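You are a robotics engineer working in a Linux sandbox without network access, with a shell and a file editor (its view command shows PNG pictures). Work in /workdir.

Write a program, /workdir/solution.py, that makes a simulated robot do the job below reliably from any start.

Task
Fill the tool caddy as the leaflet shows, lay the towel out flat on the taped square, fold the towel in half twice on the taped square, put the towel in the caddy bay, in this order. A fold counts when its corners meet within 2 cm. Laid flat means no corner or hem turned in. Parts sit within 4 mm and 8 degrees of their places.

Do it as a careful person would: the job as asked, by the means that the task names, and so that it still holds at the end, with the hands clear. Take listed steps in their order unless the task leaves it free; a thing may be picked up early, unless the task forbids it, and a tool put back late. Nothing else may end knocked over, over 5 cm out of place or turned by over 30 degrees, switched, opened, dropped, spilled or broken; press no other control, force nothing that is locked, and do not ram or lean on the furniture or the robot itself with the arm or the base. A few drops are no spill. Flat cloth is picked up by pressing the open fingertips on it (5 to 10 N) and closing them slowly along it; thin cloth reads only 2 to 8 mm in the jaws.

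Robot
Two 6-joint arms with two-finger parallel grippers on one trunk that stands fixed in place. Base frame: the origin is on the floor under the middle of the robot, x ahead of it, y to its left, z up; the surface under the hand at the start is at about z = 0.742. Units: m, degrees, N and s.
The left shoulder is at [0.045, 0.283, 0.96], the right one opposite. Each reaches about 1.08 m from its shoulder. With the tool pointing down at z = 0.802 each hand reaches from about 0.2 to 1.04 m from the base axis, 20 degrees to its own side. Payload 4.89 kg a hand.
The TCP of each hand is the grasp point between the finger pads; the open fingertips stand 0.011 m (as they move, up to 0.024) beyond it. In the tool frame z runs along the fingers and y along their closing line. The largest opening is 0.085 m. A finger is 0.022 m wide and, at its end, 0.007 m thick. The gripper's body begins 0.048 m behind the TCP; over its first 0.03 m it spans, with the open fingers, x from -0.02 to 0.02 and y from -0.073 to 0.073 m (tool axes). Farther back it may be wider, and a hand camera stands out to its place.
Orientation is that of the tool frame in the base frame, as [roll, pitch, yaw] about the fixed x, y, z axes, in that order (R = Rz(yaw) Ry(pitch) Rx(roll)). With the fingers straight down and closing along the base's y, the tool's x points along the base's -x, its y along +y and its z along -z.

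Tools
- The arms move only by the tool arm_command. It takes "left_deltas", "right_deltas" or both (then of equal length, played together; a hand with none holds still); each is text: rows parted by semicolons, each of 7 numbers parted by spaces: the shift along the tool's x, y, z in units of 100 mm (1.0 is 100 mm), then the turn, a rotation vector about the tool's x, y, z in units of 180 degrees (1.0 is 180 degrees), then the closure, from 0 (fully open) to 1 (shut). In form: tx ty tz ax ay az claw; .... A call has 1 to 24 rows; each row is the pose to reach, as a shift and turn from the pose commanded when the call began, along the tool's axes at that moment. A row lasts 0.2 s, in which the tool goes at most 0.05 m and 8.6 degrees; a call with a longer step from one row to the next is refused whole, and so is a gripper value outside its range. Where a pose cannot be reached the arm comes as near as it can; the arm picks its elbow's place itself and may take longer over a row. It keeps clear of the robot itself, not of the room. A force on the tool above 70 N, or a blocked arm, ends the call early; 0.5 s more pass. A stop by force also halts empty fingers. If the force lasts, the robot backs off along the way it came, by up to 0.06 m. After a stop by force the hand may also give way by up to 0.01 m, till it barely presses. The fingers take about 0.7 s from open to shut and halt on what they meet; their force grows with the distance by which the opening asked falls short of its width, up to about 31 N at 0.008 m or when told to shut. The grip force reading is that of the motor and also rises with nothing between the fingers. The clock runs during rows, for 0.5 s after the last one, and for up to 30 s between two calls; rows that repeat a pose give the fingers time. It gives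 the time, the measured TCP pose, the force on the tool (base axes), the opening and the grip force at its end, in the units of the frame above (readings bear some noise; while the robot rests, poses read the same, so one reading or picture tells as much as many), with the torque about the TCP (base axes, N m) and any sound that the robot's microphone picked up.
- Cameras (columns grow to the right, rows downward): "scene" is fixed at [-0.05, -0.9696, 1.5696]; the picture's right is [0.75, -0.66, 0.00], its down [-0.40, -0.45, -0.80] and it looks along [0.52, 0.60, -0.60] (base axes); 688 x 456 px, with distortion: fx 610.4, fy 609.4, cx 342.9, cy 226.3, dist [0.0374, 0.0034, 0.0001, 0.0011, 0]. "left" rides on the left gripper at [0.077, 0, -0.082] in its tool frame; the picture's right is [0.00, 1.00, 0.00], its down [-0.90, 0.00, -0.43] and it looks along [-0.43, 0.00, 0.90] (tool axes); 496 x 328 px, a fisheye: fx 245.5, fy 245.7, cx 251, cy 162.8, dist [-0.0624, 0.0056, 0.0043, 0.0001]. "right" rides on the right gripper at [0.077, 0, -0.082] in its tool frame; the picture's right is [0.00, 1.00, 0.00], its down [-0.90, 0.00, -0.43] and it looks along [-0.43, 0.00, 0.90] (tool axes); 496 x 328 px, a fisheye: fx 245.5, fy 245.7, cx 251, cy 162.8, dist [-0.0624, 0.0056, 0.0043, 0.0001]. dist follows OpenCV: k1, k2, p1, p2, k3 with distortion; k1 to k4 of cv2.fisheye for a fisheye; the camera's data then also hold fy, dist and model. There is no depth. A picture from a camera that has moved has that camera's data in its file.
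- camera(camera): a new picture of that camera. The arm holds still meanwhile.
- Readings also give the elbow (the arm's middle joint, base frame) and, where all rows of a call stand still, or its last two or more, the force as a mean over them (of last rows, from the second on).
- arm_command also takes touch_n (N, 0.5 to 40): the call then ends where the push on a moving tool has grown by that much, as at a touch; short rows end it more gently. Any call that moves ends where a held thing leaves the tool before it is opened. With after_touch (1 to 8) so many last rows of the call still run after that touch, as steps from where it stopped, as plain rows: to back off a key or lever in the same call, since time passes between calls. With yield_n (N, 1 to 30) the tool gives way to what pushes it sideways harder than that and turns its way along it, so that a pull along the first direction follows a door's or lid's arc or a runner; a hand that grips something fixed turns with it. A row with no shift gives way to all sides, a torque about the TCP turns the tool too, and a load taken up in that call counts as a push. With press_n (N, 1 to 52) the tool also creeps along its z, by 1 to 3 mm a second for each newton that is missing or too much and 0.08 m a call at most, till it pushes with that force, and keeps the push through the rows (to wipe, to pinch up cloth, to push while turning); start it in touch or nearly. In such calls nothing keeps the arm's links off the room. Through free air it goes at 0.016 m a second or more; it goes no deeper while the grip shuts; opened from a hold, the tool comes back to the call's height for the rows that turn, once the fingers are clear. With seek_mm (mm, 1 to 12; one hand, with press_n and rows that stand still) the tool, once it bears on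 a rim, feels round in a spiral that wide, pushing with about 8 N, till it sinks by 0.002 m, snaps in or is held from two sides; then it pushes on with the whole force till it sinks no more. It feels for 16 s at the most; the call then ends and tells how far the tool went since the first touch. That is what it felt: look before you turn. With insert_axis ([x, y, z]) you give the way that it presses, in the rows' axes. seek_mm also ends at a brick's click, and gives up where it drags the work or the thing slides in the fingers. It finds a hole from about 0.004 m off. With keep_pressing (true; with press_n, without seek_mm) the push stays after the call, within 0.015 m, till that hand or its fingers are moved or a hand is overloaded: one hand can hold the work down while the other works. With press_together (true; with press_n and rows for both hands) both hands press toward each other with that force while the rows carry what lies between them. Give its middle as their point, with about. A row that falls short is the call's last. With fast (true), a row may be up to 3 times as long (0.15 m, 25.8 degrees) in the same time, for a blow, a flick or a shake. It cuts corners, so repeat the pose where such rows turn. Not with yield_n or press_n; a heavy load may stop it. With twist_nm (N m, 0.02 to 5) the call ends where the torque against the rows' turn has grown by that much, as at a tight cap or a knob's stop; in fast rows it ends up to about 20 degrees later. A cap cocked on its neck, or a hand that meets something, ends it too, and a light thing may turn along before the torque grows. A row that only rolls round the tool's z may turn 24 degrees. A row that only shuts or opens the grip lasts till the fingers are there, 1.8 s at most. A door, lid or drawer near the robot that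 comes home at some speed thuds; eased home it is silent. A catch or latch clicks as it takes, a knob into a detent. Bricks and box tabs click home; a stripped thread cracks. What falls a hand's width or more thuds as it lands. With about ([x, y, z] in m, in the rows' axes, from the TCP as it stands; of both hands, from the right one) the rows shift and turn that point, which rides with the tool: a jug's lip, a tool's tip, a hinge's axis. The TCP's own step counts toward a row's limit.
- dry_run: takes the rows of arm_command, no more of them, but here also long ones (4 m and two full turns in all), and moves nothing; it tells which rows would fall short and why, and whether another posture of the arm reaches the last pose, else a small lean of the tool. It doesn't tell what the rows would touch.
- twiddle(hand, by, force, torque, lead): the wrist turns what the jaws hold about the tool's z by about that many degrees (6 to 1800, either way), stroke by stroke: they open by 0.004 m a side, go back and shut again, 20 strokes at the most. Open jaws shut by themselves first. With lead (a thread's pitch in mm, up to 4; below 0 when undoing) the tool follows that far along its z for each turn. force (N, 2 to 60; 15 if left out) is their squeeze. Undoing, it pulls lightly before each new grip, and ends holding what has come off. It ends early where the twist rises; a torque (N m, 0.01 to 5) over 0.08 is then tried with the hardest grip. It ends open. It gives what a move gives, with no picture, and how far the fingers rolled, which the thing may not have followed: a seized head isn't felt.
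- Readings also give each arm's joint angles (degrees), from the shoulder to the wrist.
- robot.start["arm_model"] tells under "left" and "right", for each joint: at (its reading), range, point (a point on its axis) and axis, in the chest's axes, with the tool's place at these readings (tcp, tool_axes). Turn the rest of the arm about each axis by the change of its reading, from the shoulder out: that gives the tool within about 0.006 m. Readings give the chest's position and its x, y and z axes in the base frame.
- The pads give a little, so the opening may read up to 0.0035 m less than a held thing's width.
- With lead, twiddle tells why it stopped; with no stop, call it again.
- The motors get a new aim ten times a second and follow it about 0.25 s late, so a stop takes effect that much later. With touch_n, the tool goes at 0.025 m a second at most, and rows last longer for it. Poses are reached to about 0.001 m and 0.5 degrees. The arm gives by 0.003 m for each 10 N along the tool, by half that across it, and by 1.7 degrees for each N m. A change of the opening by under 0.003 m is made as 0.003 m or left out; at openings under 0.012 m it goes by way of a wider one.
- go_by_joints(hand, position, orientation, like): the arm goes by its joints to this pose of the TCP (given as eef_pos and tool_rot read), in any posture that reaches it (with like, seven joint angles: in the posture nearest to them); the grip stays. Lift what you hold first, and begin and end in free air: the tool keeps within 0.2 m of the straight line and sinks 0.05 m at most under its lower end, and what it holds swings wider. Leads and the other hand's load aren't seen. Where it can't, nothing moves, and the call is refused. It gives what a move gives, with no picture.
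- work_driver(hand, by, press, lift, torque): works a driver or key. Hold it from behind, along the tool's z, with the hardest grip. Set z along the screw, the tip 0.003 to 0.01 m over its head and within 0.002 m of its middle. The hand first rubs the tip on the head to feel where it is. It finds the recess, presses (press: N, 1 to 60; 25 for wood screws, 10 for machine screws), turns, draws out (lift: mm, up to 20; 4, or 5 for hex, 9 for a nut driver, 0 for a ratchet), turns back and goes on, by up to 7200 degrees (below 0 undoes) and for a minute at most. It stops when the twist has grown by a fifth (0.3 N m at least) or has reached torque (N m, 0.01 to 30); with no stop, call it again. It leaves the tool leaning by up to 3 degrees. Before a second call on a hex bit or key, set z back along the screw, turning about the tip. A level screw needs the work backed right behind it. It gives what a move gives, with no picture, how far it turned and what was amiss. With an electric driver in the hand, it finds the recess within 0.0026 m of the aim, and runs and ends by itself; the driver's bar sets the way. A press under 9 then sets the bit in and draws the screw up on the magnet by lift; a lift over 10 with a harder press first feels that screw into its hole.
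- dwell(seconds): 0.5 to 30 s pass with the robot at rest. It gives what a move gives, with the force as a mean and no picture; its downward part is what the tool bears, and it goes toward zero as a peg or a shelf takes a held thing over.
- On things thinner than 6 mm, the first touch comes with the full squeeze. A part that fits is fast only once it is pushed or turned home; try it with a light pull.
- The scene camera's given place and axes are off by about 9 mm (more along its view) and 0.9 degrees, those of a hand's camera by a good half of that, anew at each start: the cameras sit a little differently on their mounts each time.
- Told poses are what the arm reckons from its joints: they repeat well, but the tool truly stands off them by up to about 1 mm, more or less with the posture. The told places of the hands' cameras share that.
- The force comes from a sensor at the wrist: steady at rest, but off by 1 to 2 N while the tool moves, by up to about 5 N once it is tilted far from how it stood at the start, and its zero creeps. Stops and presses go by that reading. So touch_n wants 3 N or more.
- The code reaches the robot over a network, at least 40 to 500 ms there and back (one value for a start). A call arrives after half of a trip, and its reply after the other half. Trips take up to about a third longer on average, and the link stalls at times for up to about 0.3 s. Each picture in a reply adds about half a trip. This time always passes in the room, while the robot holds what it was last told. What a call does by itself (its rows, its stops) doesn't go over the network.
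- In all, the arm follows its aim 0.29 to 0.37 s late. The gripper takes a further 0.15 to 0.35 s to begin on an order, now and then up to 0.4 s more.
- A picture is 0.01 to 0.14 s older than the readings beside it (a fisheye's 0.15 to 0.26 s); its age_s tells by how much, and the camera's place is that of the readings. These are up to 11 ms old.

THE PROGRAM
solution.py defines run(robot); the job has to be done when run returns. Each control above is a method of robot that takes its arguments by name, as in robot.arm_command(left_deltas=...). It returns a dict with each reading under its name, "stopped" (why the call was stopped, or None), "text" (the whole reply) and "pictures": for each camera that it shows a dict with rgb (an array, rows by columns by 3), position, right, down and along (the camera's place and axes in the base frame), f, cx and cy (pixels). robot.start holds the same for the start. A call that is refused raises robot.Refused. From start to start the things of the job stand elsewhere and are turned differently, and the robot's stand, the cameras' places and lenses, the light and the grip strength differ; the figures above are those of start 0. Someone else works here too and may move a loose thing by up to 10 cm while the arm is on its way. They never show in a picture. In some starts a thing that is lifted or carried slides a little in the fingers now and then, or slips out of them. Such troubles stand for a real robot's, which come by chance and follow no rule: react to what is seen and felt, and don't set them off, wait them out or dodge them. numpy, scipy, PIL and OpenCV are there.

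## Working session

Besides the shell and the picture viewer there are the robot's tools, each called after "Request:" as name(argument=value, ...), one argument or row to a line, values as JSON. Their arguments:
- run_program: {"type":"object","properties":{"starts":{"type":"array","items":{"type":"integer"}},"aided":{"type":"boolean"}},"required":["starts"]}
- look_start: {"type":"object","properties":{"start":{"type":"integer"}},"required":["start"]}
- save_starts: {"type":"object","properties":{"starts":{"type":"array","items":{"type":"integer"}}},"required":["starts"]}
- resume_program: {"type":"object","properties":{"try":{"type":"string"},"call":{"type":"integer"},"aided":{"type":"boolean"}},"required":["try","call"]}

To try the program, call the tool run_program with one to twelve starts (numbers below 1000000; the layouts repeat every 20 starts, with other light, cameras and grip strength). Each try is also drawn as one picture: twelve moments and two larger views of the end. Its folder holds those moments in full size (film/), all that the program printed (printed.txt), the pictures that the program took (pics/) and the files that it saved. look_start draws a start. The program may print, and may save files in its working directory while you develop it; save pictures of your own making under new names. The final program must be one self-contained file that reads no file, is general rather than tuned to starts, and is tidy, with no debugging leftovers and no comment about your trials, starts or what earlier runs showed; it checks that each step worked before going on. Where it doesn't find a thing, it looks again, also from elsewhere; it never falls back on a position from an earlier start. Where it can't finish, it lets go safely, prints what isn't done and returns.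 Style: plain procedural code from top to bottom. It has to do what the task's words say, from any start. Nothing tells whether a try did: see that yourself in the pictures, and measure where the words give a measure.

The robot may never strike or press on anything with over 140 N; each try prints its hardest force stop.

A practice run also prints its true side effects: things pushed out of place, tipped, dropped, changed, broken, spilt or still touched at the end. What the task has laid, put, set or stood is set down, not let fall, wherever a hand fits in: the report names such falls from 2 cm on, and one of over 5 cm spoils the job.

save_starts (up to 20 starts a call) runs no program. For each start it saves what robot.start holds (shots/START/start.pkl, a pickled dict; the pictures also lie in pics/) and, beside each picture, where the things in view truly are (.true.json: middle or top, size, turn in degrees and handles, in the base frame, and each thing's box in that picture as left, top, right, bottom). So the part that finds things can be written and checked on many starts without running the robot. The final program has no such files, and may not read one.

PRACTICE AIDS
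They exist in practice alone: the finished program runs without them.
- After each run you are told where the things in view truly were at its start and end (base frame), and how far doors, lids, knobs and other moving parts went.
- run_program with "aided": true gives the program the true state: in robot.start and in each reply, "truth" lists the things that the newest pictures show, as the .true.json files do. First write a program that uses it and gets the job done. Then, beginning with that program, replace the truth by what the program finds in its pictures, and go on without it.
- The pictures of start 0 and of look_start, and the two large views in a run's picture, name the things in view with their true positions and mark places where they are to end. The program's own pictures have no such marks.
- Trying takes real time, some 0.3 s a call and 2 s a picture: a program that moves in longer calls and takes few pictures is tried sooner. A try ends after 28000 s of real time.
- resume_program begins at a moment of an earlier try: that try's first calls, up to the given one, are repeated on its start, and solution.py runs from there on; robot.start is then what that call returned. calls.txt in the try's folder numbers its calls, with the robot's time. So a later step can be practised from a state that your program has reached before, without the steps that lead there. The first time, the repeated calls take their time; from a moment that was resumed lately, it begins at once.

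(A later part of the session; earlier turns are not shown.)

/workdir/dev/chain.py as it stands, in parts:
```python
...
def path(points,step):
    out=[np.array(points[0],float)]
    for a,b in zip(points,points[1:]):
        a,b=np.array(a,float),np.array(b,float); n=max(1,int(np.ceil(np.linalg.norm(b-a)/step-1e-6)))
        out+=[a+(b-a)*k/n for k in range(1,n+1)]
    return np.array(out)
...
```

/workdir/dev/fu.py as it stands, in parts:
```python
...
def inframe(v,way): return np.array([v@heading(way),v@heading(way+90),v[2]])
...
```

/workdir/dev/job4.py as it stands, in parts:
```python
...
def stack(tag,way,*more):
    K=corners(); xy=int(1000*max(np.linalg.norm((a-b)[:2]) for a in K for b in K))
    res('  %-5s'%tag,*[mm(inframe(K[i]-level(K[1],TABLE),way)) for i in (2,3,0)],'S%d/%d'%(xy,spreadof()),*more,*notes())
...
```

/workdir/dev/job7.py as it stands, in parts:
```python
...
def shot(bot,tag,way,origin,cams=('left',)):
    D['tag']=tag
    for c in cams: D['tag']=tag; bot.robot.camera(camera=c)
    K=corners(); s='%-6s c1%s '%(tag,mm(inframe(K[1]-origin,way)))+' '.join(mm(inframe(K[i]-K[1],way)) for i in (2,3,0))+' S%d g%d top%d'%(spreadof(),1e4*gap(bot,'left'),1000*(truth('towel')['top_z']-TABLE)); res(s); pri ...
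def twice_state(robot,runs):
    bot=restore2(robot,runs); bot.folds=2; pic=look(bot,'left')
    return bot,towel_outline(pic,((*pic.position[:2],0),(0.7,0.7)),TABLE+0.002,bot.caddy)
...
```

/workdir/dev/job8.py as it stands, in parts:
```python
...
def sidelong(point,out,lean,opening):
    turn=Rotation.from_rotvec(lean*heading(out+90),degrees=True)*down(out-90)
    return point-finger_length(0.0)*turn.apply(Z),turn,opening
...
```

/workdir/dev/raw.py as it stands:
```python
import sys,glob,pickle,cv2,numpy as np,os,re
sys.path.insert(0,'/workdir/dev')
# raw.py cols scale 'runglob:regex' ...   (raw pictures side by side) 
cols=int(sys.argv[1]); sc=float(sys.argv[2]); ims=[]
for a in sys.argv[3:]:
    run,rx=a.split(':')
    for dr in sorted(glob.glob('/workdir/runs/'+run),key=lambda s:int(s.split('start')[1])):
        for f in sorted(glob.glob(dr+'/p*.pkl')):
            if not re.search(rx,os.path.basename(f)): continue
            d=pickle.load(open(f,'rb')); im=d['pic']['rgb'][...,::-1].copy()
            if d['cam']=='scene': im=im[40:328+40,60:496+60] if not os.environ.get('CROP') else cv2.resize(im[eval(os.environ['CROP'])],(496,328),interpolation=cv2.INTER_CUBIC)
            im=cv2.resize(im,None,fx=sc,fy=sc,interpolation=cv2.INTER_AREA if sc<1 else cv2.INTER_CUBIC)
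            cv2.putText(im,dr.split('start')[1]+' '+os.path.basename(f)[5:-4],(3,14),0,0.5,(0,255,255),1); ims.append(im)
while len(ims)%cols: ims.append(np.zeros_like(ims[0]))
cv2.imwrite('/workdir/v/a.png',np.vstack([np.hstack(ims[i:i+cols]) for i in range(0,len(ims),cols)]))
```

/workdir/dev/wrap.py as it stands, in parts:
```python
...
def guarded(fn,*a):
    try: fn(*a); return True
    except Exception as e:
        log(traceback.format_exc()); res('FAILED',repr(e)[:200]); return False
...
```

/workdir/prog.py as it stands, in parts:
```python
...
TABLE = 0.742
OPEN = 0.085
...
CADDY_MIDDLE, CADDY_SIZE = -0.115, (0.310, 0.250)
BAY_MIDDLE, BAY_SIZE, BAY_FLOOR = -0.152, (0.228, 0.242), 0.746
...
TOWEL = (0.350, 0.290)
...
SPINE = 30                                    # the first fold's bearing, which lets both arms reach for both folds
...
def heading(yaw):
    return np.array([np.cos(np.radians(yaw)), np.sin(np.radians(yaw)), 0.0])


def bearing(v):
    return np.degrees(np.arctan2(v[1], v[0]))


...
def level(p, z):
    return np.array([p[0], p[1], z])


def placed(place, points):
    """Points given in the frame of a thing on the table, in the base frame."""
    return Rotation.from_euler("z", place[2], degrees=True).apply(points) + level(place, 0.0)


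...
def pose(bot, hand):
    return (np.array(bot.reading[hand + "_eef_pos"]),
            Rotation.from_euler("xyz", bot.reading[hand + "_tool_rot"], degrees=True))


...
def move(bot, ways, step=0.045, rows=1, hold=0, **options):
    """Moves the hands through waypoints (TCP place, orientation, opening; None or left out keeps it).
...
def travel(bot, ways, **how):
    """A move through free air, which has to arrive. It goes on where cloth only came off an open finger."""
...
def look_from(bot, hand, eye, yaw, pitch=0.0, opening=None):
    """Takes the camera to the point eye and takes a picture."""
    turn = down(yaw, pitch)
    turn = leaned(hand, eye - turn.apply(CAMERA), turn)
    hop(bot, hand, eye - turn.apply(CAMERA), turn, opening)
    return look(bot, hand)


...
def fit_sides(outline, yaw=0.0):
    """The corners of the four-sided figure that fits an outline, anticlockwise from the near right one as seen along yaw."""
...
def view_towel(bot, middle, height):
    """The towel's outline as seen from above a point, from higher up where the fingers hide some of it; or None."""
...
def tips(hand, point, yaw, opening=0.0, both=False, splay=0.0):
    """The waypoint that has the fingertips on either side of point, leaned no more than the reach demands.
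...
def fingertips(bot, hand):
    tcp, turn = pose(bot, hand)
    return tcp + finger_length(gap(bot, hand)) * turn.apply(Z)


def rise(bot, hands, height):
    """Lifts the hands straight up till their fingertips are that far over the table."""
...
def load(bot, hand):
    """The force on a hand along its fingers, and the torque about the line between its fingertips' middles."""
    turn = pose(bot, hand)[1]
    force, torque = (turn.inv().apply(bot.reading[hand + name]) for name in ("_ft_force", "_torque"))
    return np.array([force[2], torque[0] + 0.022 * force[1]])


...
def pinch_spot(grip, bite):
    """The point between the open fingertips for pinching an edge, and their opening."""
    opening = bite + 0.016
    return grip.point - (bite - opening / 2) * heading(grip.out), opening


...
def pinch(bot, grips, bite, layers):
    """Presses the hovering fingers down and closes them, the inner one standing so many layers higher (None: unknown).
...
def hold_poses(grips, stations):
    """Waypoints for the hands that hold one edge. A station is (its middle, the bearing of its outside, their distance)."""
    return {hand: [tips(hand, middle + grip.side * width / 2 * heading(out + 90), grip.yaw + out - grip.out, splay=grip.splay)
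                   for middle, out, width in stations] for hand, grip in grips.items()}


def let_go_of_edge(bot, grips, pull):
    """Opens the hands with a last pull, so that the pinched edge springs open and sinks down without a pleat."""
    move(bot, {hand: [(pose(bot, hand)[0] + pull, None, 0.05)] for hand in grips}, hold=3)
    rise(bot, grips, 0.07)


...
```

```bash
cd /workdir; for r in 041 042 043 044; do f=$(ls -d runs/${r}_start* | head -1); echo "== $r"; sed -n '/^def stow/,/^def [a-z_]*(/p' $f/prog_used.py | head -32 | cut -c1-170; grep -h -E "TWICE|BAY" runs/${r}_start*/res.txt | cut -c1-110; done 2>&1 | head -150
```

```text
== 041
def stow(bot, grips, length, bite):
    """Lifts the folded towel by an edge and lays it into the bay."""
    hover(bot, grips, bite)
    pinch(bot, grips, bite)
    tip = sum(fingertips(bot, hand) for hand in grips) / len(grips)
    width = held_width(bot) if len(grips) > 1 else 0.0
    first, hang = next(iter(grips.values())).out, length - bite
    out, bay = nearest(bot.caddy[2], first - 30, 90), placed(bot.caddy, [BAY_MIDDLE, 0, BAY_FLOOR])
    bay = bay + ASIDE * heading(out + 90)
    foot = bay - (length / 2 + 0.012) * heading(out)
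    carry(bot, hold_poses(grips, [(tip + 0.05 * Z - 0.01 * heading(first), first, width),
                                  (tip + hang * (Z - 0.6 * heading(first)), first, width),
                                  (tip + (hang + 0.07) * Z - 0.6 * hang * heading(first), first, width),
                                  (foot + (hang + 0.07) * Z, out, width)]), step=0.025, hold=3)
    end = bay + (length / 2 - bite - 0.015) * heading(out) + 0.025 * Z
    carry(bot, hold_poses(grips, [(foot + (hang + 0.01) * Z, out, width),
                                  (foot + hang * (0.55 * heading(out) + 0.75 * Z), out, width), (end, out, width)]), step=0.015)
    let_go_of_edge(bot, grips, 0.02 * heading(out))


def start(robot):
  TWICE  [-3,2,3] [-55,18,24] [-58,7,8] S 62 top 28
  TWICE  [11,1,7] [26,28,15] [12,15,13] S 40 top 26
  TWICE  [-3,1,3] [4,14,13] [-6,-1,12] S 18 top 25
  BAY    [2,-1,6] [7,11,5] [1,-2,16] S 17 top 36
  TWICE  [1,2,2] [5,11,15] [-8,13,8] S 18 top 25
  BAY    [4,-4,5] [9,-3,14] [-2,-5,8] S 13 top 46
  TWICE  [9,-5,10] [19,-2,21] [-120,59,12] S 151 top 42
  TWICE  [13,-13,1] [22,2,2] [-1,-10,25] S 34 top 25
  BAY    [101,-123,11] [101,-116,8] [81,-131,24] S 158 top 34
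  TWICE  [11,3,3] [24,2,20] [22,-8,15] S 30 top 25
  BAY    [60,-39,19] [91,-130,19] [80,-144,13] S 165 top 36
  TWICE  [-4,0,2] [23,21,5] [-10,9,23] S 39 top 24
  TWICE  [-3,1,3] [-57,17,22] [-62,7,9] S 63 top 26
== 042
def stow(bot, outline):
    """Lifts the folded towel by its four hems and lays it into the bay."""
    corners = fit_sides(outline, SPINE)
    first = bearing(corners[2] - corners[1]) - 90
    grips = {"left": SimpleNamespace(point=corners[1] + STACK_INSET * heading(first + 90), out=first, side=0, splay=0, yaw=first - 90)}
    take_edge(bot, outline, grips, STACK_BITE)
    tip, length = fingertips(bot, "left"), TOWEL[1] / 2
    hang, out = length - STACK_BITE, nearest(bot.caddy[2], first - 30, 90)
    bay = placed(bot.caddy, [BAY_MIDDLE, 0, BAY_FLOOR]) - (TOWEL[0] / 4 - STACK_INSET) * heading(out + 90)
    foot = bay - (length / 2 + 0.005) * heading(out)
    carry(bot, hold_poses(grips, [(tip + 0.05 * Z - 0.01 * heading(first), first, 0),
                                  (tip + hang * (Z - 0.6 * heading(first)), first, 0),
                                  (tip + (hang + 0.07) * Z - 0.6 * hang * heading(first), first, 0),
                                  (foot + (hang + 0.07) * Z, out, 0)]), step=0.025, hold=3)
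    end = bay + (length / 2 - STACK_BITE - 0.005) * heading(out) + 0.025 * Z
    carry(bot, hold_poses(grips, [(foot + (hang + 0.01) * Z, out, 0),
                                  (foot + hang * (0.55 * heading(out) + 0.75 * Z), out, 0), (end, out, 0)]), step=0.015)
    let_go_of_edge(bot, grips, 0.02 * heading(out))


def start(robot):
  TWICE [-6,-1,2] [0,15,13] [-28,17,31] S 44 slid -1 g[36,40] [1,-1] lean0
  TWICE [6,-23,12] [37,6,10] [12,10,9] S 42 slid 1 g[33,36] [-8,-12] lean4
  TWICE [-9,-22,1] [2,3,20] [-19,7,16] S 33 slid 4 g[29,32] [-2,7] lean3
  BAY   [-20,-26,5] [-2,-3,20] [-28,-7,29] S 37 centre [-12,-7] g[116]
  TWICE [-9,-24,1] [-3,-7,17] [-156,60,17] S 169 slid 0 g[36,29] [1,-2] lean0
  TWICE [-12,-9,2] [-10,29,25] [-17,13,34] S 44 slid 2 g[45,58] [2,3] lean0
  TWICE [-9,8,3] [-18,5,23] [-163,98,3] S 190 slid -1 g[28,28] [1,1] lean1
  TWICE [-10,-23,1] [-5,3,19] [-25,4,11] S 32 slid 2 g[40,32] [-1,-5] lean0
  BAY   [21,-34,10] [22,-17,16] [-1,-15,26] S 40 centre [-23,-20] g[48]
  TWICE [-11,-26,1] [-11,-20,17] [-28,-6,21] S 34 slid 6 g[41,32] [0,-1] lean0
  BAY   [19,-23,7] [13,-26,25] [-12,-14,36] S 43 centre [-3,-10] g[52]
  TWICE [-8,-22,1] [-7,-13,17] [-20,-9,15] S 26 slid 2 g[43,32] [2,-1] lean0
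  BAY   [30,-14,5] [30,-10,11] [16,-15,17] S 33 centre [-3,5] g[52]
== 043
def stow(bot, outline):
    """Lifts the folded towel by its four hems and lays it into the bay."""
    corners = fit_sides(outline, SPINE)
    first = bearing(corners[2] - corners[1]) - 90
    grips = {"left": SimpleNamespace(point=corners[1] + STACK_INSET * heading(first + 90), out=first, side=0, splay=0, yaw=first - 90)}
    take_edge(bot, outline, grips, STACK_BITE)
    tip, length = fingertips(bot, "left"), TOWEL[1] / 2
    hang, out = length - STACK_BITE, nearest(bot.caddy[2], first - 30, 90)
    bay = placed(bot.caddy, [BAY_MIDDLE, 0, BAY_FLOOR]) - (TOWEL[0] / 4 - STACK_INSET) * heading(out + 90)
    foot = bay - (length / 2 + 0.005) * heading(out)
    carry(bot, hold_poses(grips, [(tip + 0.05 * Z - 0.01 * heading(first), first, 0),
                                  (tip + hang * (Z - 0.6 * heading(first)), first, 0),
                                  (tip + (hang + 0.07) * Z - 0.6 * hang * heading(first), first, 0),
                                  (foot + (hang + 0.07) * Z, out, 0)]), step=0.025, hold=3)
    end = bay + (length / 2 - STACK_BITE - 0.005) * heading(out) + 0.025 * Z
    carry(bot, hold_poses(grips, [(foot + (hang + 0.01) * Z, out, 0),
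                                  (foot + hang * (0.55 * heading(out) + 0.75 * Z), out, 0), (end, out, 0)]), step=0.015)
    let_go_of_edge(bot, grips, 0.02 * heading(out))


def start(robot):
  TWICE [-10,-5,1] [22,-18,9] [-1,-4,19] S 35 slid 1 g[48,32] [-5,14] lean1
  TWICE [-3,6,3] [33,33,9] [7,40,15] S 47 slid 1 g[40,40] [12,-26] lean6
  TWICE [3,5,3] [14,-14,14] [-9,6,25] S 32 slid 0 g[48,53] - lean0
  BAY   [1,-4,5] [8,-24,15] [-2,-7,23] S 26 centre [-10,0] g[97]
  TWICE [-2,18,3] [2,-3,14] [-14,4,29] S 32 slid 0 g[44,67] - lean0
  BAY   [-3,5,7] [3,-9,17] [-2,-7,24] S 20 centre [-12,-8] g[63]
  TWICE [1,14,2] [-7,6,20] [-28,20,17] S 37 slid 1 g[53,24] [2,-1] lean0
  TWICE [-4,-21,1] [0,-13,18] [-17,-6,18] S 26 slid 0 g[48,36] [1,-2] lean0
  BAY   [3,-19,5] [6,-14,19] [-5,-9,22] S 21 centre [-17,-3] g[79]
  TWICE [-6,-14,1] [2,2,15] [-21,3,19] S 29 slid -1 g[31,41] [0,-2] lean0
  BAY   [0,-13,5] [11,-1,14] [-12,-5,24] S 25 centre [-11,1] g[60]
  TWICE [-3,12,3] [1,2,20] [-17,11,18] S 26 slid -1 g[36,36] [2,0] lean0
  TWICE [0,21,3] [19,57,21] [-8,65,22] S 68 slid -3 g[49,56] [35,2] lean2
  TWICE [0,22,3] [20,8,12] [-42,6,32] S 64 slid 1 g[32,41] - lean6
== 044
def stow(bot, outline):
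    """Lifts the folded towel by its four hems and lays it into the bay."""
    corners = fit_sides(outline, SPINE)
    first = bearing(corners[2] - corners[1]) - 90
    grips = {"left": SimpleNamespace(point=corners[1] + STACK_INSET * heading(first + 90), out=first, side=0, splay=0, yaw=first - 90)}
    take_edge(bot, outline, grips, STACK_BITE)
    tip, length = fingertips(bot, "left"), TOWEL[1] / 2
    hang, out = length - STACK_BITE, nearest(bot.caddy[2], first - 30, 90)
    bay = placed(bot.caddy, [BAY_MIDDLE, 0, BAY_FLOOR]) - (TOWEL[0] / 4 - STACK_INSET) * heading(out + 90)
    foot = bay - (length / 2 + 0.005) * heading(out)
    carry(bot, hold_poses(grips, [(tip + 0.05 * Z - 0.01 * heading(first), first, 0),
                                  (tip + hang * (Z - 0.6 * heading(first)), first, 0),
                                  (tip + (hang + 0.07) * Z - 0.6 * hang * heading(first), first, 0),
                                  (foot + (hang + 0.07) * Z, out, 0)]), step=0.025, hold=3)
    end = bay + (length / 2 - STACK_BITE - 0.005) * heading(out) + 0.025 * Z
    carry(bot, hold_poses(grips, [(foot + (hang + 0.01) * Z, out, 0),
                                  (foot + hang * (0.55 * heading(out) + 0.75 * Z), out, 0), (end, out, 0)]), step=0.015)
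    let_go_of_edge(bot, grips, 0.02 * heading(out))


def start(robot):
  TWICE [4,-2,2] [4,-5,12] [-166,123,1] S212/213 slid [-1,3] [0,0] g[20,43] - lean11
  TWICE [-3,-1,2] [27,34,25] [-167,100,1] S205/206 slid [-12,-6] [1,0] g[61,22] - lean8
  TWICE [2,-1,3] [21,8,16] [-139,108,17] S188/188 slid [-5,1] [1,0] g[59,35] - lean0
  TWICE [-8,2,3] [-14,12,14] [-47,13,25] S48/54 slid [0,1] [0,0] g[53,24] - lean0
  TWICE [-13,-16,1] [34,22,9] [-167,132,1] S229/229 slid [-5,2] [0,0] g[21,21] - lean0
  TWICE [3,1,2] [0,15,19] [-7,15,22] S17/26 slid [0,1] [1,1] g[24,48] [1,-2] lean0
  TWICE [3,4,2] [14,7,8] [-4,-7,7] S22/22 slid [-3,2] [2,0] g[25,25] - lean0
  BAY   [8,7,5] [18,4,9] [-1,-10,7] S23/23 centre [-2,3] g[56]
  TWICE [7,1,1] [16,8,17] [4,5,23] S17/23 slid [-3,3] [1,-1] g[48,48] - lean0
  BAY   [0,-56,5] [15,-52,5] [15,-57,9] S59/59 centre [-23,-1] g[37]
  TWICE [0,1,3] [15,14,14] [-7,23,15] S24/27 slid [-5,-1] [3,-1] g[48,44] [1,0] lean0
  BAY   [-2,-1,6] [10,14,20] [-16,17,25] S26/30 centre [-15,-5] g[68]
  TWICE [-1,-2,4] [14,13,24] [-168,147,1] S225/226 slid [0,2] [0,-4] g[32,15] - lean0
  TWICE [0,-1,2] [4,1,13] [-18,1,35] S22/38 slid [-2,2] [1,0] g[40,45] - lean1
  BAY   [4,-7,5] [7,-1,11] [-2,0,13] S9/12 centre [-13,-7] g[55]
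```

```bash
cd /workdir; cat >> dev/job8.py <<'EOF'
def slide_to(bot,o,goal,out,press=5,step=0.011):
    q=fit_sides(o,SPINE); first=bearing(q[2]-q[1])-90; h='left'; p=level(q.mean(axis=0),TABLE)
    travel(bot,{h:[tips(h,p+z*Z,first,OPEN,True) for z in (0.08,0.035,0.014,0.008)]},hold=2)
    move(bot,{h:[()]},rows=5,press_n=press)
    g=tips(h,goal,out,OPEN,True); move(bot,{h:[(level(g[0],pose(bot,h)[0][2]),g[1])]},step=step,hold=2,press_n=press)
    rise(bot,[h],0.06)
def sled_test(bot,o,bite=0.030,high=0.055,margin=0.05,shots=True):
    out=bot.caddy[2]-90; A=heading(out); way=out+180; h='left'
    bay=placed(bot.caddy,[BAY_MIDDLE,0,BAY_FLOOR]); rim=level(bay,TABLE)-CADDY_SIZE[1]/2*A
    goal=rim-(margin+TOWEL[1]/4)*A; slide_to(bot,o,goal,way)
    D['tag']='slid'; o=view_towel(bot,goal,0.25); shot(bot,'slid',way,goal,())
    q=fit_sides(o,way); point=(q[0]+q[3])/2; print('edge',mm(inframe(point-rim,way)),bearing(q[3]-q[0])-90-way)
    grips={h:SimpleNamespace(point=level(point,TABLE),out=out,yaw=way-90,side=0,splay=0)}
    pt,op=pinch_spot(grips[h],bite); travel(bot,{h:[tips(h,pt+z*Z,way-90,op,True) for z in (0.09,0.05)]},hold=1)
    P.pinch(bot,grips,bite,4); shot(bot,'pinch',way,goal)
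    tip=level(fingertips(bot,h),TABLE); end=bay+(TOWEL[1]/4-bite+0.015)*A
    def go(*pts,**kw): move(bot,hold_poses(grips,[(p,out,0) for p in pts]),**kw)
    go(tip+0.03*Z,tip+high*Z+0.01*A,rim+high*Z+0.02*A,step=0.015,hold=1); shot(bot,'rim',way,goal)
    go(rim+0.04*Z+0.09*A,step=0.015,hold=1); shot(bot,'half',way,goal)
    go(end+0.022*Z-0.02*A,step=0.015,hold=2); shot(bot,'held',way,bay)
    let_go_of_edge(bot,grips,0.02*A); move(bot,{h:[()]},hold=1); shot(bot,'up',way,bay)
    D['tag']='bay'; look_from(bot,h,bay+0.3*Z,0,-12,OPEN); stack('BAY',way); print(open('res.txt').read().splitlines()[-1])
EOF
cat > solution.py <<'EOF'
import sys; sys.path.insert(0,'/workdir/dev')
from job8 import *
def go(robot):
    bot,o=twice_state(robot,'071*'); sled_test(bot,o)
def run(robot): guarded(go,robot)
EOF
sed -n 721,753p prog.py
```

```text
def towel_outline(pic, region, z, caddy=None):
    """The outline, anticlockwise, of the red-checked thing within a region (place, size) at the height z; or None."""
    ground = grid(*region, CELL, z)
    table = cv2.morphologyEx((sample(pic, pic.green + pic.yellow, ground) > 0.5).astype(np.uint8), cv2.MORPH_OPEN, np.ones((5, 5)))
    if table.any():
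        cv2.fillConvexPoly(table, cv2.convexHull(cv2.findNonZero(table)), 1)
    cloth = (sample(pic, pic.cloth * pic.free, ground) > 0.5) & (table > 0)
    if caddy is not None:
        for rim in (TABLE, BLOCK_TOP):
            hiding = pic.position + (ground - pic.position) * (rim - pic.position[2]) / (z - pic.position[2])
            cloth &= ~within(relative(caddy, hiding.reshape(-1, 3)), (CADDY_MIDDLE, 0), np.add(CADDY_SIZE, 0.008)).reshape(cloth.shape)
    count, labels = cv2.connectedComponents(cv2.morphologyEx(cloth.astype(np.uint8), cv2.MORPH_OPEN, np.ones((3, 3))))
    checks = np.bincount(labels.ravel(), sample(pic, pic.red, ground).ravel(), count)[1:] * CELL ** 2
    if count < 2 or checks.max() < 2e-5:
        return None
    rim = max(cv2.findContours((labels == checks.argmax() + 1).astype(np.uint8), cv2.RETR_EXTERNAL, cv2.CHAIN_APPROX_NONE)[0], key=len)
    return resampled(ground[rim[:, 0, 1], rim[:, 0, 0]])


def fit_sides(outline, yaw=0.0):
    """The corners of the four-sided figure that fits an outline, anticlockwise from the near right one as seen along yaw."""
    yaw = nearest(cv2.minAreaRect(outline[:, :2].astype(np.float32))[2], yaw, 90)
    own = relative((0, 0, yaw), outline)[:, :2]
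    own = (own - own.min(axis=0)) / np.ptp(own, axis=0) - 0.5
    lines = []
    for axis, sign in ((0, -1), (1, -1), (0, 1), (1, 1)):
        side = outline[(sign * own[:, axis] > abs(own[:, 1 - axis])) & (abs(own[:, 1 - axis]) < 0.42), :2]
        dx, dy, x, y = cv2.fitLine(side.astype(np.float32), cv2.DIST_L1, 0, 1e-4, 1e-4).ravel()
        lines.append([dy, -dx, dx * y - dy * x])
    corners = np.cross(lines, np.roll(lines, -1, axis=0))
    return np.c_[corners[:, :2] / corners[:, 2:], np.full(4, TABLE)]
```

Request:
resume_program(
  try="071_start430",
  call=116,
  aided=true,
)

```text
start 430: the program ran to its end; ended at 234 s after 25 calls; force stops 0; side effects: none; picture: runs/085_start430/film.png
truly, at the start (base frame, m): tool caddy middle [0.629, -0.278, 0.756], turned -94.0 degrees; agate mortar middle [0.527, -0.475, 0.761], turned -90.0 degrees; brass sieve middle [0.6, -0.475, 0.76], turned -90.0 degrees; agate pestle middle [0.658, -0.475, 0.783], turned -90.0 degrees; powder brush middle [0.709, -0.475, 0.797], turned -90.0 degrees; micro spatula middle [0.76, -0.475, 0.802], turned -90.0 degrees; towel middle [0.677, 0.07, 0.758], its own corners [[0.62, 0.022, 0.743], [0.6, 0.106, 0.754], [0.714, 0.229, 0.743], [0.776, -0.017, 0.743]], 36% lying open; taped square top [0.7, 0.11, 0.742], turned -90.0 degrees; caddy bay top [0.593, -0.275, 0.746], turned -94.0 degrees; white drying tray middle [0.64, -0.475, 0.754], turned -90.0 degrees; grinding kit leaflet middle [0.972, -0.339, 0.875], turned -87.0 degrees
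truly, at the end (base frame, m): tool caddy middle [0.629, -0.278, 0.756], turned -94.0 degrees; agate mortar middle [0.527, -0.475, 0.761], turned -90.0 degrees; brass sieve middle [0.6, -0.475, 0.76], turned -90.0 degrees; agate pestle middle [0.658, -0.475, 0.783], turned -90.0 degrees; powder brush middle [0.709, -0.475, 0.797], turned -90.0 degrees; micro spatula middle [0.76, -0.475, 0.802], turned -90.0 degrees; towel middle [0.596, -0.271, 0.75], its own corners [[0.687, -0.221, 0.761], [0.687, -0.209, 0.747], [0.686, -0.205, 0.748], [0.685, -0.202, 0.758]], 27% lying open; taped square top [0.7, 0.11, 0.742], turned -90.0 degrees; caddy bay top [0.593, -0.275, 0.746], turned -94.0 degrees; white drying tray middle [0.64, -0.475, 0.754], turned -90.0 degrees; grinding kit leaflet middle [0.972, -0.339, 0.875], turned -87.0 degrees
slid   c1[66,-90,1] [7,1,1] [12,3,8] [4,2,13] S14 g852 top22
edge [47,1,0] -0.8040123853221246
pinch  c1[68,-88,1] [6,1,1] [12,3,8] [3,1,13] S14 g109 top22
rim    c1[-31,-86,1] [6,1,1] [11,3,9] [-3,1,13] S15 g104 top66
half   c1[-102,-89,1] [3,1,1] [16,2,9] [6,-1,33] S33 g104 top57
held   c1[87,-90,1] [4,1,1] [6,2,10] [-12,-2,14] S20 g104 top42
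up     c1[73,-90,1] [4,1,1] [7,2,11] [-12,-1,14] S20 g503 top28
  BAY   [4,1,6] [7,2,16] [-12,-1,19] S19/20
```

```bash
cd /workdir/dev; python raw.py 4 0.8 '085*:.*'
```

```text
(no output)
```

View /workdir/v/a.png

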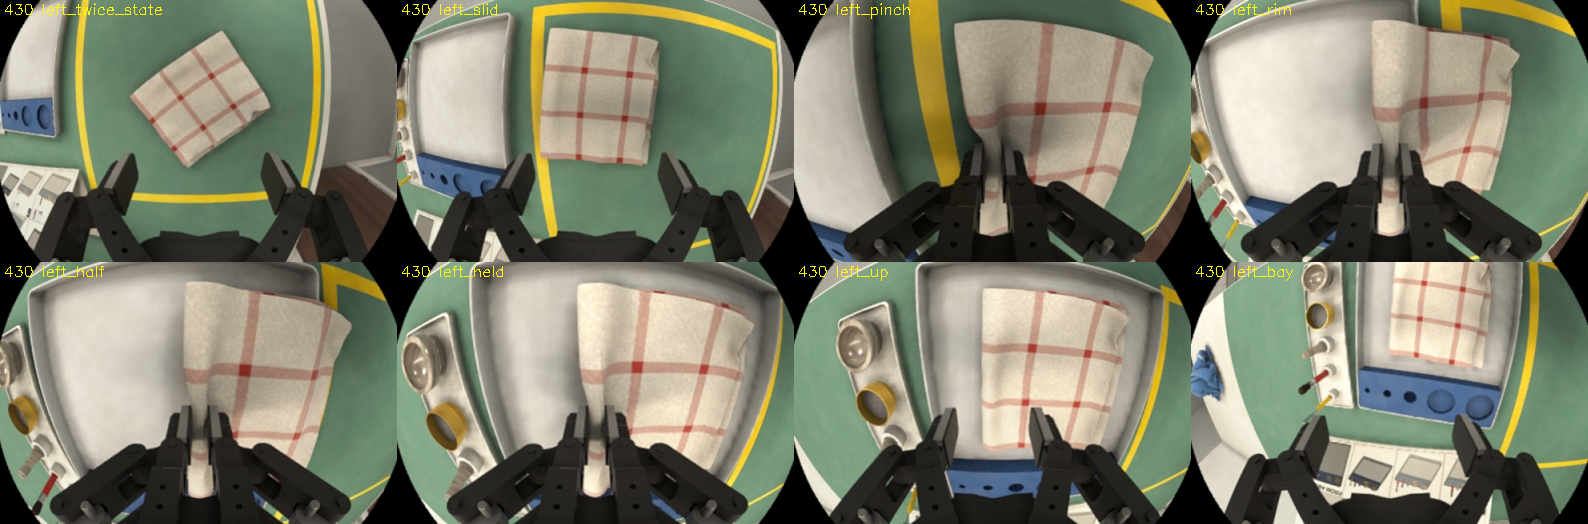

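```bash
cd /workdir; cat >> dev/job8.py <<'EOF'
def sled2(bot,o,bite=0.030,high=0.05,margin=0.05,lean=35,final=25,step=0.015):
    out=bot.caddy[2]-90; A=heading(out); way=out+180; h='left'
    bay=placed(bot.caddy,[BAY_MIDDLE,0,BAY_FLOOR]); rim=level(bay,TABLE)-CADDY_SIZE[1]/2*A
    goal=rim-(margin+TOWEL[1]/4)*A; slide_to(bot,o,goal,way); point=rim-(margin-0.003)*A
    grips={h:SimpleNamespace(point=level(point,TABLE),out=out,yaw=way-90,side=0,splay=0)}
    pt,op=pinch_spot(grips[h],bite); travel(bot,{h:[tips(h,pt+0.05*Z,way-90,op,True)]},hold=1)
    P.pinch(bot,grips,bite,4); shot(bot,'pinch',way,goal)
    tip=level(fingertips(bot,h),TABLE); end=bay+(TOWEL[1]/4-bite+0.005)*A
    def go(tag,*pts): move(bot,{h:[sidelong(p,way,l,0.0) for p,l in pts]},step=step,hold=2); shot(bot,tag,way,goal)
    go('lift',(tip+0.02*Z,0.5*lean),(tip+high*Z+0.005*A,lean))
    go('rim',(rim+high*Z+0.02*A,lean))
    go('half',(rim+0.04*Z+0.08*A,lean))
    go('most',(rim+0.03*Z+0.125*A,lean))
    go('held',(end+0.015*Z,final))
    move(bot,{h:[(pose(bot,h)[0]+0.012*A+0.012*Z,None,0.04)]},hold=3); rise(bot,[h],0.07); shot(bot,'up',way,bay)
    D['tag']='bay'; look_from(bot,h,bay+0.3*Z,0,-12,OPEN); stack('BAY',way); print(open('res.txt').read().splitlines()[-1])
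EOF
cat > solution.py <<'EOF'
import sys; sys.path.insert(0,'/workdir/dev')
from job8 import *
def go(robot):
    bot,o=twice_state(robot,'071*'); sled2(bot,o)
def run(robot): guarded(go,robot)
EOF
python - <<'EOF'
import sys; sys.path.insert(0,'dev')
from job8 import *
print(sidelong(np.zeros(3),90,35,0)[1].apply(Z))
EOF
```

```text
[ 5.22218252e-17 -5.73576436e-01 -8.19152044e-01]
```

Request:
resume_program(
  try="071_start430",
  call=116,
  aided=true,
)

```text
start 430: the program ran to its end; ended at 235 s after 26 calls; force stops 0; side effects: none; picture: runs/086_start430/film.png
truly, at the start (base frame, m): tool caddy middle [0.629, -0.278, 0.756], turned -94.0 degrees; agate mortar middle [0.527, -0.475, 0.761], turned -90.0 degrees; brass sieve middle [0.6, -0.475, 0.76], turned -90.0 degrees; agate pestle middle [0.658, -0.475, 0.783], turned -90.0 degrees; powder brush middle [0.709, -0.475, 0.797], turned -90.0 degrees; micro spatula middle [0.76, -0.475, 0.802], turned -90.0 degrees; towel middle [0.677, 0.07, 0.758], its own corners [[0.62, 0.022, 0.743], [0.6, 0.106, 0.754], [0.714, 0.229, 0.743], [0.776, -0.017, 0.743]], 36% lying open; taped square top [0.7, 0.11, 0.742], turned -90.0 degrees; caddy bay top [0.593, -0.275, 0.746], turned -94.0 degrees; white drying tray middle [0.64, -0.475, 0.754], turned -90.0 degrees; grinding kit leaflet middle [0.972, -0.339, 0.875], turned -87.0 degrees
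truly, at the end (base frame, m): tool caddy middle [0.629, -0.278, 0.756], turned -94.0 degrees; agate mortar middle [0.527, -0.475, 0.761], turned -90.0 degrees; brass sieve middle [0.6, -0.475, 0.76], turned -90.0 degrees; agate pestle middle [0.658, -0.475, 0.783], turned -90.0 degrees; powder brush middle [0.709, -0.475, 0.797], turned -90.0 degrees; micro spatula middle [0.76, -0.475, 0.802], turned -90.0 degrees; towel middle [0.59, -0.276, 0.75], its own corners [[0.677, -0.218, 0.76], [0.675, -0.206, 0.747], [0.674, -0.204, 0.748], [0.673, -0.201, 0.756]], 26% lying open; taped square top [0.7, 0.11, 0.742], turned -90.0 degrees; caddy bay top [0.593, -0.275, 0.746], turned -94.0 degrees; white drying tray middle [0.64, -0.475, 0.754], turned -90.0 degrees; grinding kit leaflet middle [0.972, -0.339, 0.875], turned -87.0 degrees
pinch  c1[68,-89,1] [6,1,1] [11,3,8] [3,1,13] S13 g104 top22
lift   c1[48,-87,1] [7,2,1] [11,3,8] [1,3,13] S13 g83 top61
rim    c1[-33,-80,1] [6,2,1] [11,4,8] [-2,3,13] S14 g83 top67
half   c1[-102,-80,1] [3,1,2] [14,2,9] [8,-2,34] S35 g83 top56
most   c1[-127,-78,5] [1,1,6] [1,2,16] [-10,-3,14] S17 g83 top46
held   c1[-168,-78,5] [1,1,1] [5,2,9] [-13,-3,13] S18 g83 top35
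up     c1[75,-78,1] [2,1,1] [5,2,9] [-12,-3,13] S18 g405 top27
  BAY   [2,1,6] [5,2,14] [-12,-3,18] S17/18
```

```bash
cd /workdir/dev; python raw.py 4 0.8 '086*:p00[2-9]'
```

```text
(no output)
```

View /workdir/v/a.png

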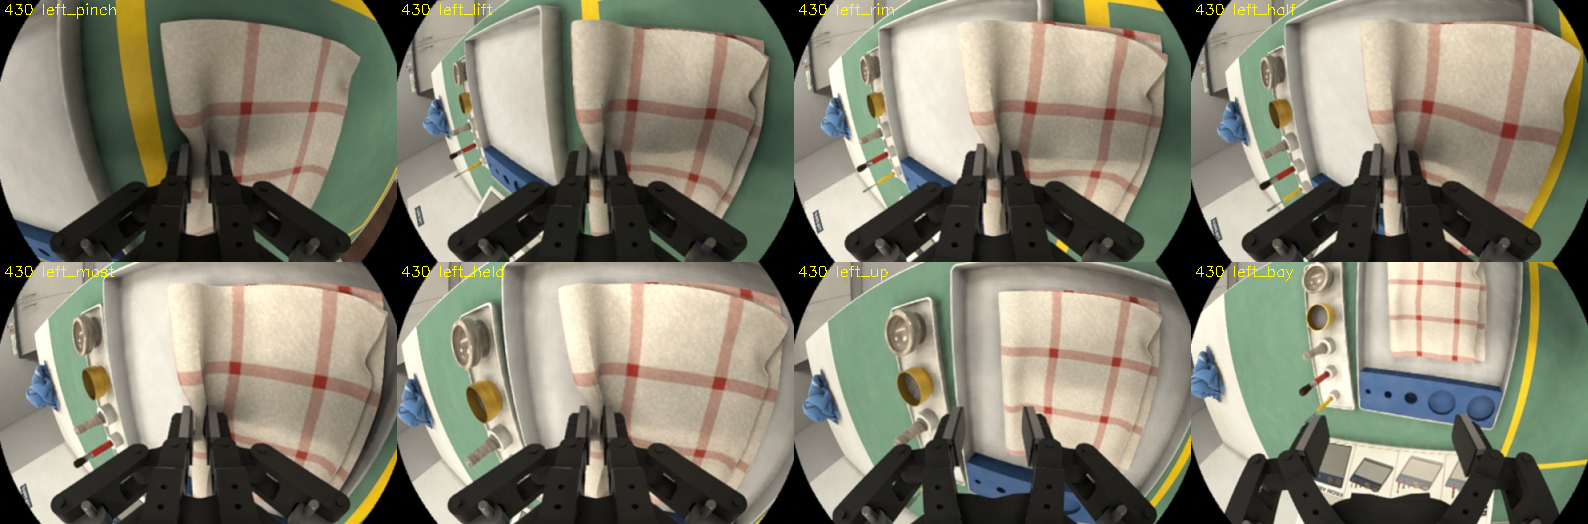

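```bash
cd /workdir; cat > solution.py <<'EOF'
import sys; sys.path.insert(0,'/workdir/dev')
from job8 import *
def go(robot):
    bot,o=twice_state(robot,'071*'); sled2(bot,o,bite=0.018,lean=15,final=15,step=0.02)
def run(robot): guarded(go,robot)
EOF
```

```text
(no output)
```

Request:
resume_program(
  try="071_start430",
  call=116,
  aided=true,
)

```text
start 430: the program ran to its end; ended at 233 s after 26 calls; force stops 0; side effects: none; picture: runs/087_start430/film.png
truly, at the start (base frame, m): tool caddy middle [0.629, -0.278, 0.756], turned -94.0 degrees; agate mortar middle [0.527, -0.475, 0.761], turned -90.0 degrees; brass sieve middle [0.6, -0.475, 0.76], turned -90.0 degrees; agate pestle middle [0.658, -0.475, 0.783], turned -90.0 degrees; powder brush middle [0.709, -0.475, 0.797], turned -90.0 degrees; micro spatula middle [0.76, -0.475, 0.802], turned -90.0 degrees; towel middle [0.677, 0.07, 0.758], its own corners [[0.62, 0.022, 0.743], [0.6, 0.106, 0.754], [0.714, 0.229, 0.743], [0.776, -0.017, 0.743]], 36% lying open; taped square top [0.7, 0.11, 0.742], turned -90.0 degrees; caddy bay top [0.593, -0.275, 0.746], turned -94.0 degrees; white drying tray middle [0.64, -0.475, 0.754], turned -90.0 degrees; grinding kit leaflet middle [0.972, -0.339, 0.875], turned -87.0 degrees
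truly, at the end (base frame, m): tool caddy middle [0.629, -0.278, 0.756], turned -94.0 degrees; agate mortar middle [0.527, -0.475, 0.761], turned -90.0 degrees; brass sieve middle [0.6, -0.475, 0.76], turned -90.0 degrees; agate pestle middle [0.658, -0.475, 0.783], turned -90.0 degrees; powder brush middle [0.709, -0.475, 0.797], turned -90.0 degrees; micro spatula middle [0.76, -0.475, 0.802], turned -90.0 degrees; towel middle [0.59, -0.288, 0.75], its own corners [[0.677, -0.223, 0.761], [0.679, -0.225, 0.747], [0.678, -0.224, 0.748], [0.678, -0.219, 0.754]], 25% lying open; taped square top [0.7, 0.11, 0.742], turned -90.0 degrees; caddy bay top [0.593, -0.275, 0.746], turned -94.0 degrees; white drying tray middle [0.64, -0.475, 0.754], turned -90.0 degrees; grinding kit leaflet middle [0.972, -0.339, 0.875], turned -87.0 degrees
pinch  c1[64,-89,1] [6,1,1] [11,3,8] [3,2,13] S13 g23 top22
lift   c1[47,-87,1] [6,1,1] [11,3,9] [3,2,13] S14 g23 top51
rim    c1[-27,-84,1] [7,2,1] [12,3,9] [4,2,13] S15 g23 top60
half   c1[-90,-81,1] [2,1,0] [6,1,1] [5,0,8] S9 g23 top46
most   c1[-127,-82,15] [1,1,5] [1,2,14] [0,3,16] S16 g23 top36
held   c1[-178,-84,5] [2,1,1] [6,1,8] [3,2,14] S14 g23 top28
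up     c1[56,-83,1] [1,1,1] [6,1,7] [2,2,14] S14 g405 top23
  BAY   [1,1,6] [6,1,12] [2,2,19] S6/14
```

```bash
cd /workdir/dev; python raw.py 4 0.8 '087*:p00[2-9]'
```

```text
(no output)
```

View /workdir/v/a.png

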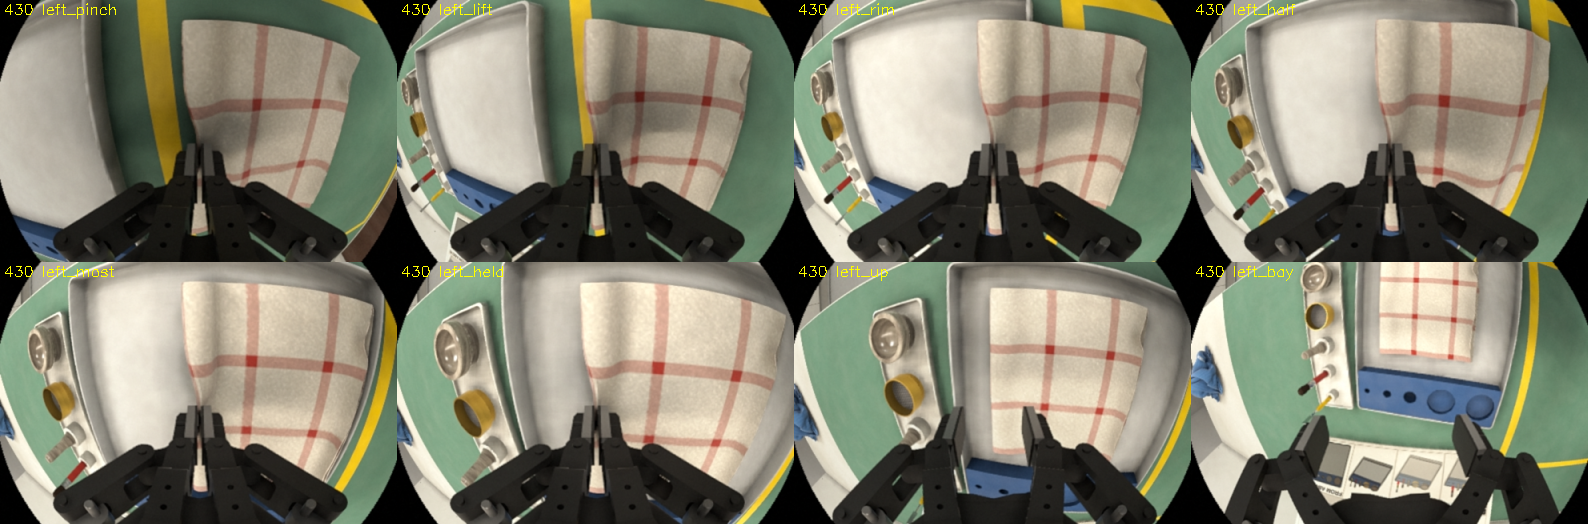

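```bash
cd /workdir; sed -n 411,424p prog.py; sed -n 478,493p prog.py; sed -n 664,676p prog.py; sed -n 837,847p prog.py; cat dev/ed.py; python - <<'EOF'
import json
S=json.load(open('dev/starts.json'))
print(type(S)); 
try:
    for k,v in list(S.items())[:20]: print(k,str(v)[:260])
except Exception as e:
    for v in S[:20]: print(str(v)[:260])
EOF
grep -n "STACK_BITE\|DEEPER\|THICKNESS\|SPINE\|misses" prog.py | cut -c1-150
```

```text
def find_caddy(pic, known=None):
    """The caddy's place, close to where it is known to have been or else anywhere on the table; or None."""
    if known is None:
        known = match(pic, caddy_pattern, (0.58, -0.2), 0.33, range(-180, 180, 6), BLOCK_TOP, 0.005)[0]
    place, score = match(pic, caddy_pattern, known, 0.04, known[2] + np.arange(-6, 6.1), BLOCK_TOP, 0.002)
    return place if score > 0.55 and abs(place - known)[:2].max() < 0.035 else None


def shows_caddy(pic, caddy):
    return match(pic, caddy_pattern, caddy, 0.008, [caddy[2]], BLOCK_TOP, 0.002)[1] > 0.55




def search(bot, find, what):
    """Looks over the right half of the table from one point after another until find sees its thing."""
    for x, y, yaw in ((0.58, -0.24, 0), (0.56, -0.40, 0), (0.62, -0.12, 0), (0.45, -0.3, 0), (0.55, -0.45, 60)):
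        place = find(look_from(bot, "right", np.array([x, y, 1.2]), yaw, -12))
        if place is not None:
            return place
    raise Unfinished("the %s was not found" % what)


def placing_yaw(caddy):
    """The hand's yaw over the block: jaws across the row, camera on the side of the holes still empty."""
    return nearest(caddy[2] + 90, 45)




def follow_caddy(bot):
    """Makes sure where the caddy stands. Returns the left camera's picture from above its bay."""
    for height in (0.30, 0.42, 0.36, 0.30):
        pic = look_from(bot, "left", placed(bot.caddy, [BAY_MIDDLE, 0, TABLE + height]), 0, -12, OPEN)
        if shows_caddy(pic, bot.caddy):
            return pic
        caddy = find_caddy(pic)
        bot.caddy = bot.caddy if caddy is None else caddy
    raise Unfinished("the caddy was not found")




def measure(outline, yaw):
    """The outline's corners, its sides along yaw and across it, and how far its hems and its corners fall short."""
    corners, points = fit_sides(outline, yaw), outline[:, :2].astype(np.float32)
    sides = np.linalg.norm(np.roll(corners, -1, axis=0) - corners, axis=1)
    figure = corners[:, :2].astype(np.float32)
    return SimpleNamespace(corners=corners, along=sides[::2], across=sides[1::2],
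                           dent=max(abs(cv2.pointPolygonTest(figure, tuple(map(float, p)), True)) for p in points[::2]),
                           blunt=max(np.linalg.norm((outline - corner)[:, :2], axis=1).min() for corner in corners))

"""tiny editing helpers: from ed import *; rep(a,b); between(a,b,new); save()"""
S={'s':open('/workdir/prog.py').read()}
def rep(a,b):
    assert a in S['s'],a
    S['s']=S['s'].replace(a,b)
def between(a,b,new):
    s=S['s']; i=s.index(a); j=s.index(b,i+1) if b else len(s); S['s']=s[:i]+new+s[j:]
def save():
    compile(S['s'],'prog.py','exec'); open('/workdir/prog.py','w').write(S['s'])
<class 'dict'>
0 [0.5603, 0.2304, 0.984]
1 [0.6234, 0.3905, 0.9844]
2 [0.5373, 0.3741, 1.0795]
3 [0.5099, 0.3341, 1.0286]
4 [0.6132, 0.2411, 1.038]
5 [0.5747, 0.1815, 1.0502]
6 [0.7086, 0.3751, 1.0226]
7 [0.6024, 0.1095, 1.0858]
8 [0.5354, 0.2798, 1.0158]
9 [0.669, 0.2156, 1.0179]
10 [0.5383, 0.1559, 1.0428]
11 [0.5247, 0.2868, 1.042]
12 [0.4981, 0.2568, 1.0498]
13 [0.5437, 0.1367, 1.0435]
14 [0.6442, 0.218, 1.0824]
15 [0.6047, 0.362, 1.0875]
16 [0.5234, 0.2013, 1.0851]
17 [0.5183, 0.2881, 1.0443]
18 [0.6097, 0.3617, 0.9853]
19 [0.6569, 0.3104, 1.0304]
36:THICKNESS = {0: 0.0, 1: 0.0013, 2: 0.002, 4: 0.0034}  # of so many layers under a fingertip
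39:STACK_BITE = 0.060                            # deep enough for the lowest of four layers, too short for it to pleat
40:DEEPER = 0.005                                # what is added to a bite after it has missed a layer
42:SPINE = 30                                    # the first fold's bearing, which lets both arms reach for both folds
883:    shape = measure(outline, SPINE)
1052:    touch_down(bot, grips, bite, THICKNESS[1 if layers is None else layers])
1235:    first, out = grips["left"].out, SPINE - 90
1236:    spot = folding_spot(bot) + 0.075 * heading(out) + 0.01 * heading(SPINE)
1264:    corners, bite = fit_sides(outline, SPINE), BITE + DEEPER * bot.misses
1279:    if bot.misses < 2 and (left_behind > 0.25 or gap(bot, "left") < ONE_LAYER):
1283:        bot.misses += 1
1289:    bot.folds, bot.misses = 2, 0
1298:    edge = end + (STACK_BITE + 0.01) * heading(out) - 0.055 * heading(out + 90)
1305:    corners, inset, bite = fit_sides(outline, SPINE), 0.075, min(STACK_BITE + DEEPER * bot.misses, OPEN - 0.016)
1315:        bot.misses += 1
1363:                           drawn_out=False, creases=0, curled=None, favoured=1, blocked=[], folds=0, misses=0)
```

```bash
cd /workdir; ls shots | tr '\n' ' '; python - <<'EOF'
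import json,glob,pickle,numpy as np
seen={}
for f in sorted(glob.glob('/workdir/runs/0[5-7]*_start*/p001*.pkl')):
    s=int(f.split('start')[1].split('/')[0])%20
    if s in seen: continue
    T={}
    for g in sorted(glob.glob(f.rsplit('/',1)[0]+'/p*.pkl'))[:14]:
        for t in pickle.load(open(g,'rb'))['truth']: T.setdefault(t['name'],t)
    if 'caddy bay' in T and 'taped square' in T:
        seen[s]=T
for s in sorted(seen):
    T=seen[s]; b=T['caddy bay']; q=T['taped square']['top']
    print(s,q[:2],np.round(np.subtract(b['top'],q)[:2],3),[v for k,v in b.items() if 'turn' in k])
EOF
```

```text
0 1 10 11 12 13 14 15 16 17 18 19 2 3 4 5 6 7 8 9 0 [0.65, 0.16] [-0.116 -0.383] []
1 [0.65, 0.31] [-0.062 -0.385] []
2 [0.5, 0.26] [-0.065 -0.294] []
3 [0.55, 0.26] [-0.026 -0.322] []
4 [0.55, 0.16] [-0.095 -0.358] []
5 [0.65, 0.21] [-0.093 -0.383] []
6 [0.65, 0.26] [-0.059 -0.377] []
7 [0.65, 0.11] [-0.077 -0.363] []
8 [0.6, 0.21] [-0.121 -0.386] []
9 [0.55, 0.21] [-0.068 -0.396] []
10 [0.7, 0.11] [-0.107 -0.385] []
11 [0.6, 0.26] [-0.121 -0.388] []
12 [0.5, 0.26] [-0.076 -0.386] []
13 [0.55, 0.11] [-0.112 -0.387] []
14 [0.65, 0.21] [-0.1   -0.382] []
15 [0.55, 0.31] [-0.102 -0.382] []
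16 [0.6, 0.16] [-0.08  -0.395] []
17 [0.7, 0.26] [-0.08  -0.392] []
18 [0.65, 0.31] [-0.084 -0.387] []
19 [0.65, 0.26] [-0.123 -0.395] []
```

```bash
cd /workdir; python - <<'EOF'
import json,glob,pickle,numpy as np
for s in range(20):
    T={}
    for f in glob.glob('shots/%d/pics/*.true.json'%s):
        d=json.load(open(f)); d=d if isinstance(d,list) else d.get('things',d)
        for t in d: T.setdefault(t['name'],t)
    if s==0: print(T['tool caddy'])
    b=T.get('caddy bay'); q=T['taped square']['top']; c=T['tool caddy']
    print(s,q[:2],np.round(np.subtract(b['top'],q)[:2],3) if b else None,[v for k,v in c.items() if 'yaw' in k or 'turn' in k])
EOF
```

```text
{'name': 'tool caddy', 'centre': [0.571, -0.225, 0.756], 'size': [0.25, 0.31, 0.028], 'yaw': -93.0, 'tilt': 0, 'foot_top_z': [0.742, 0.77], 'box': [248, 199, 439, 331]}
0 [0.65, 0.16] [-0.116 -0.383] [-93.0]
1 [0.65, 0.31] [-0.062 -0.385] [-93.0]
2 [0.5, 0.26] [-0.065 -0.294] [-161.0]
3 [0.55, 0.26] [-0.026 -0.321] [178.0]
4 [0.55, 0.16] [-0.095 -0.358] [-103.0]
5 [0.65, 0.21] [-0.093 -0.383] [-94.0]
6 [0.65, 0.26] [-0.059 -0.377] [-92.0]
7 [0.65, 0.11] [-0.077 -0.363] [-100.0]
8 [0.6, 0.21] [-0.121 -0.386] [-87.0]
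9 [0.55, 0.21] [-0.068 -0.396] [-90.0]
10 [0.7, 0.11] [-0.107 -0.385] [-94.0]
11 [0.6, 0.26] [-0.121 -0.388] [-91.0]
12 [0.5, 0.26] [-0.076 -0.386] [-94.0]
13 [0.55, 0.11] [-0.113 -0.387] [-83.0]
14 [0.65, 0.21] [-0.1   -0.382] [-87.0]
15 [0.55, 0.31] [-0.102 -0.383] [-90.0]
16 [0.6, 0.16] [-0.08  -0.395] [-92.0]
17 [0.7, 0.26] [-0.08  -0.392] [-86.0]
18 [0.65, 0.31] [-0.084 -0.387] [-89.0]
19 [0.65, 0.26] [-0.123 -0.395] [-90.0]
```

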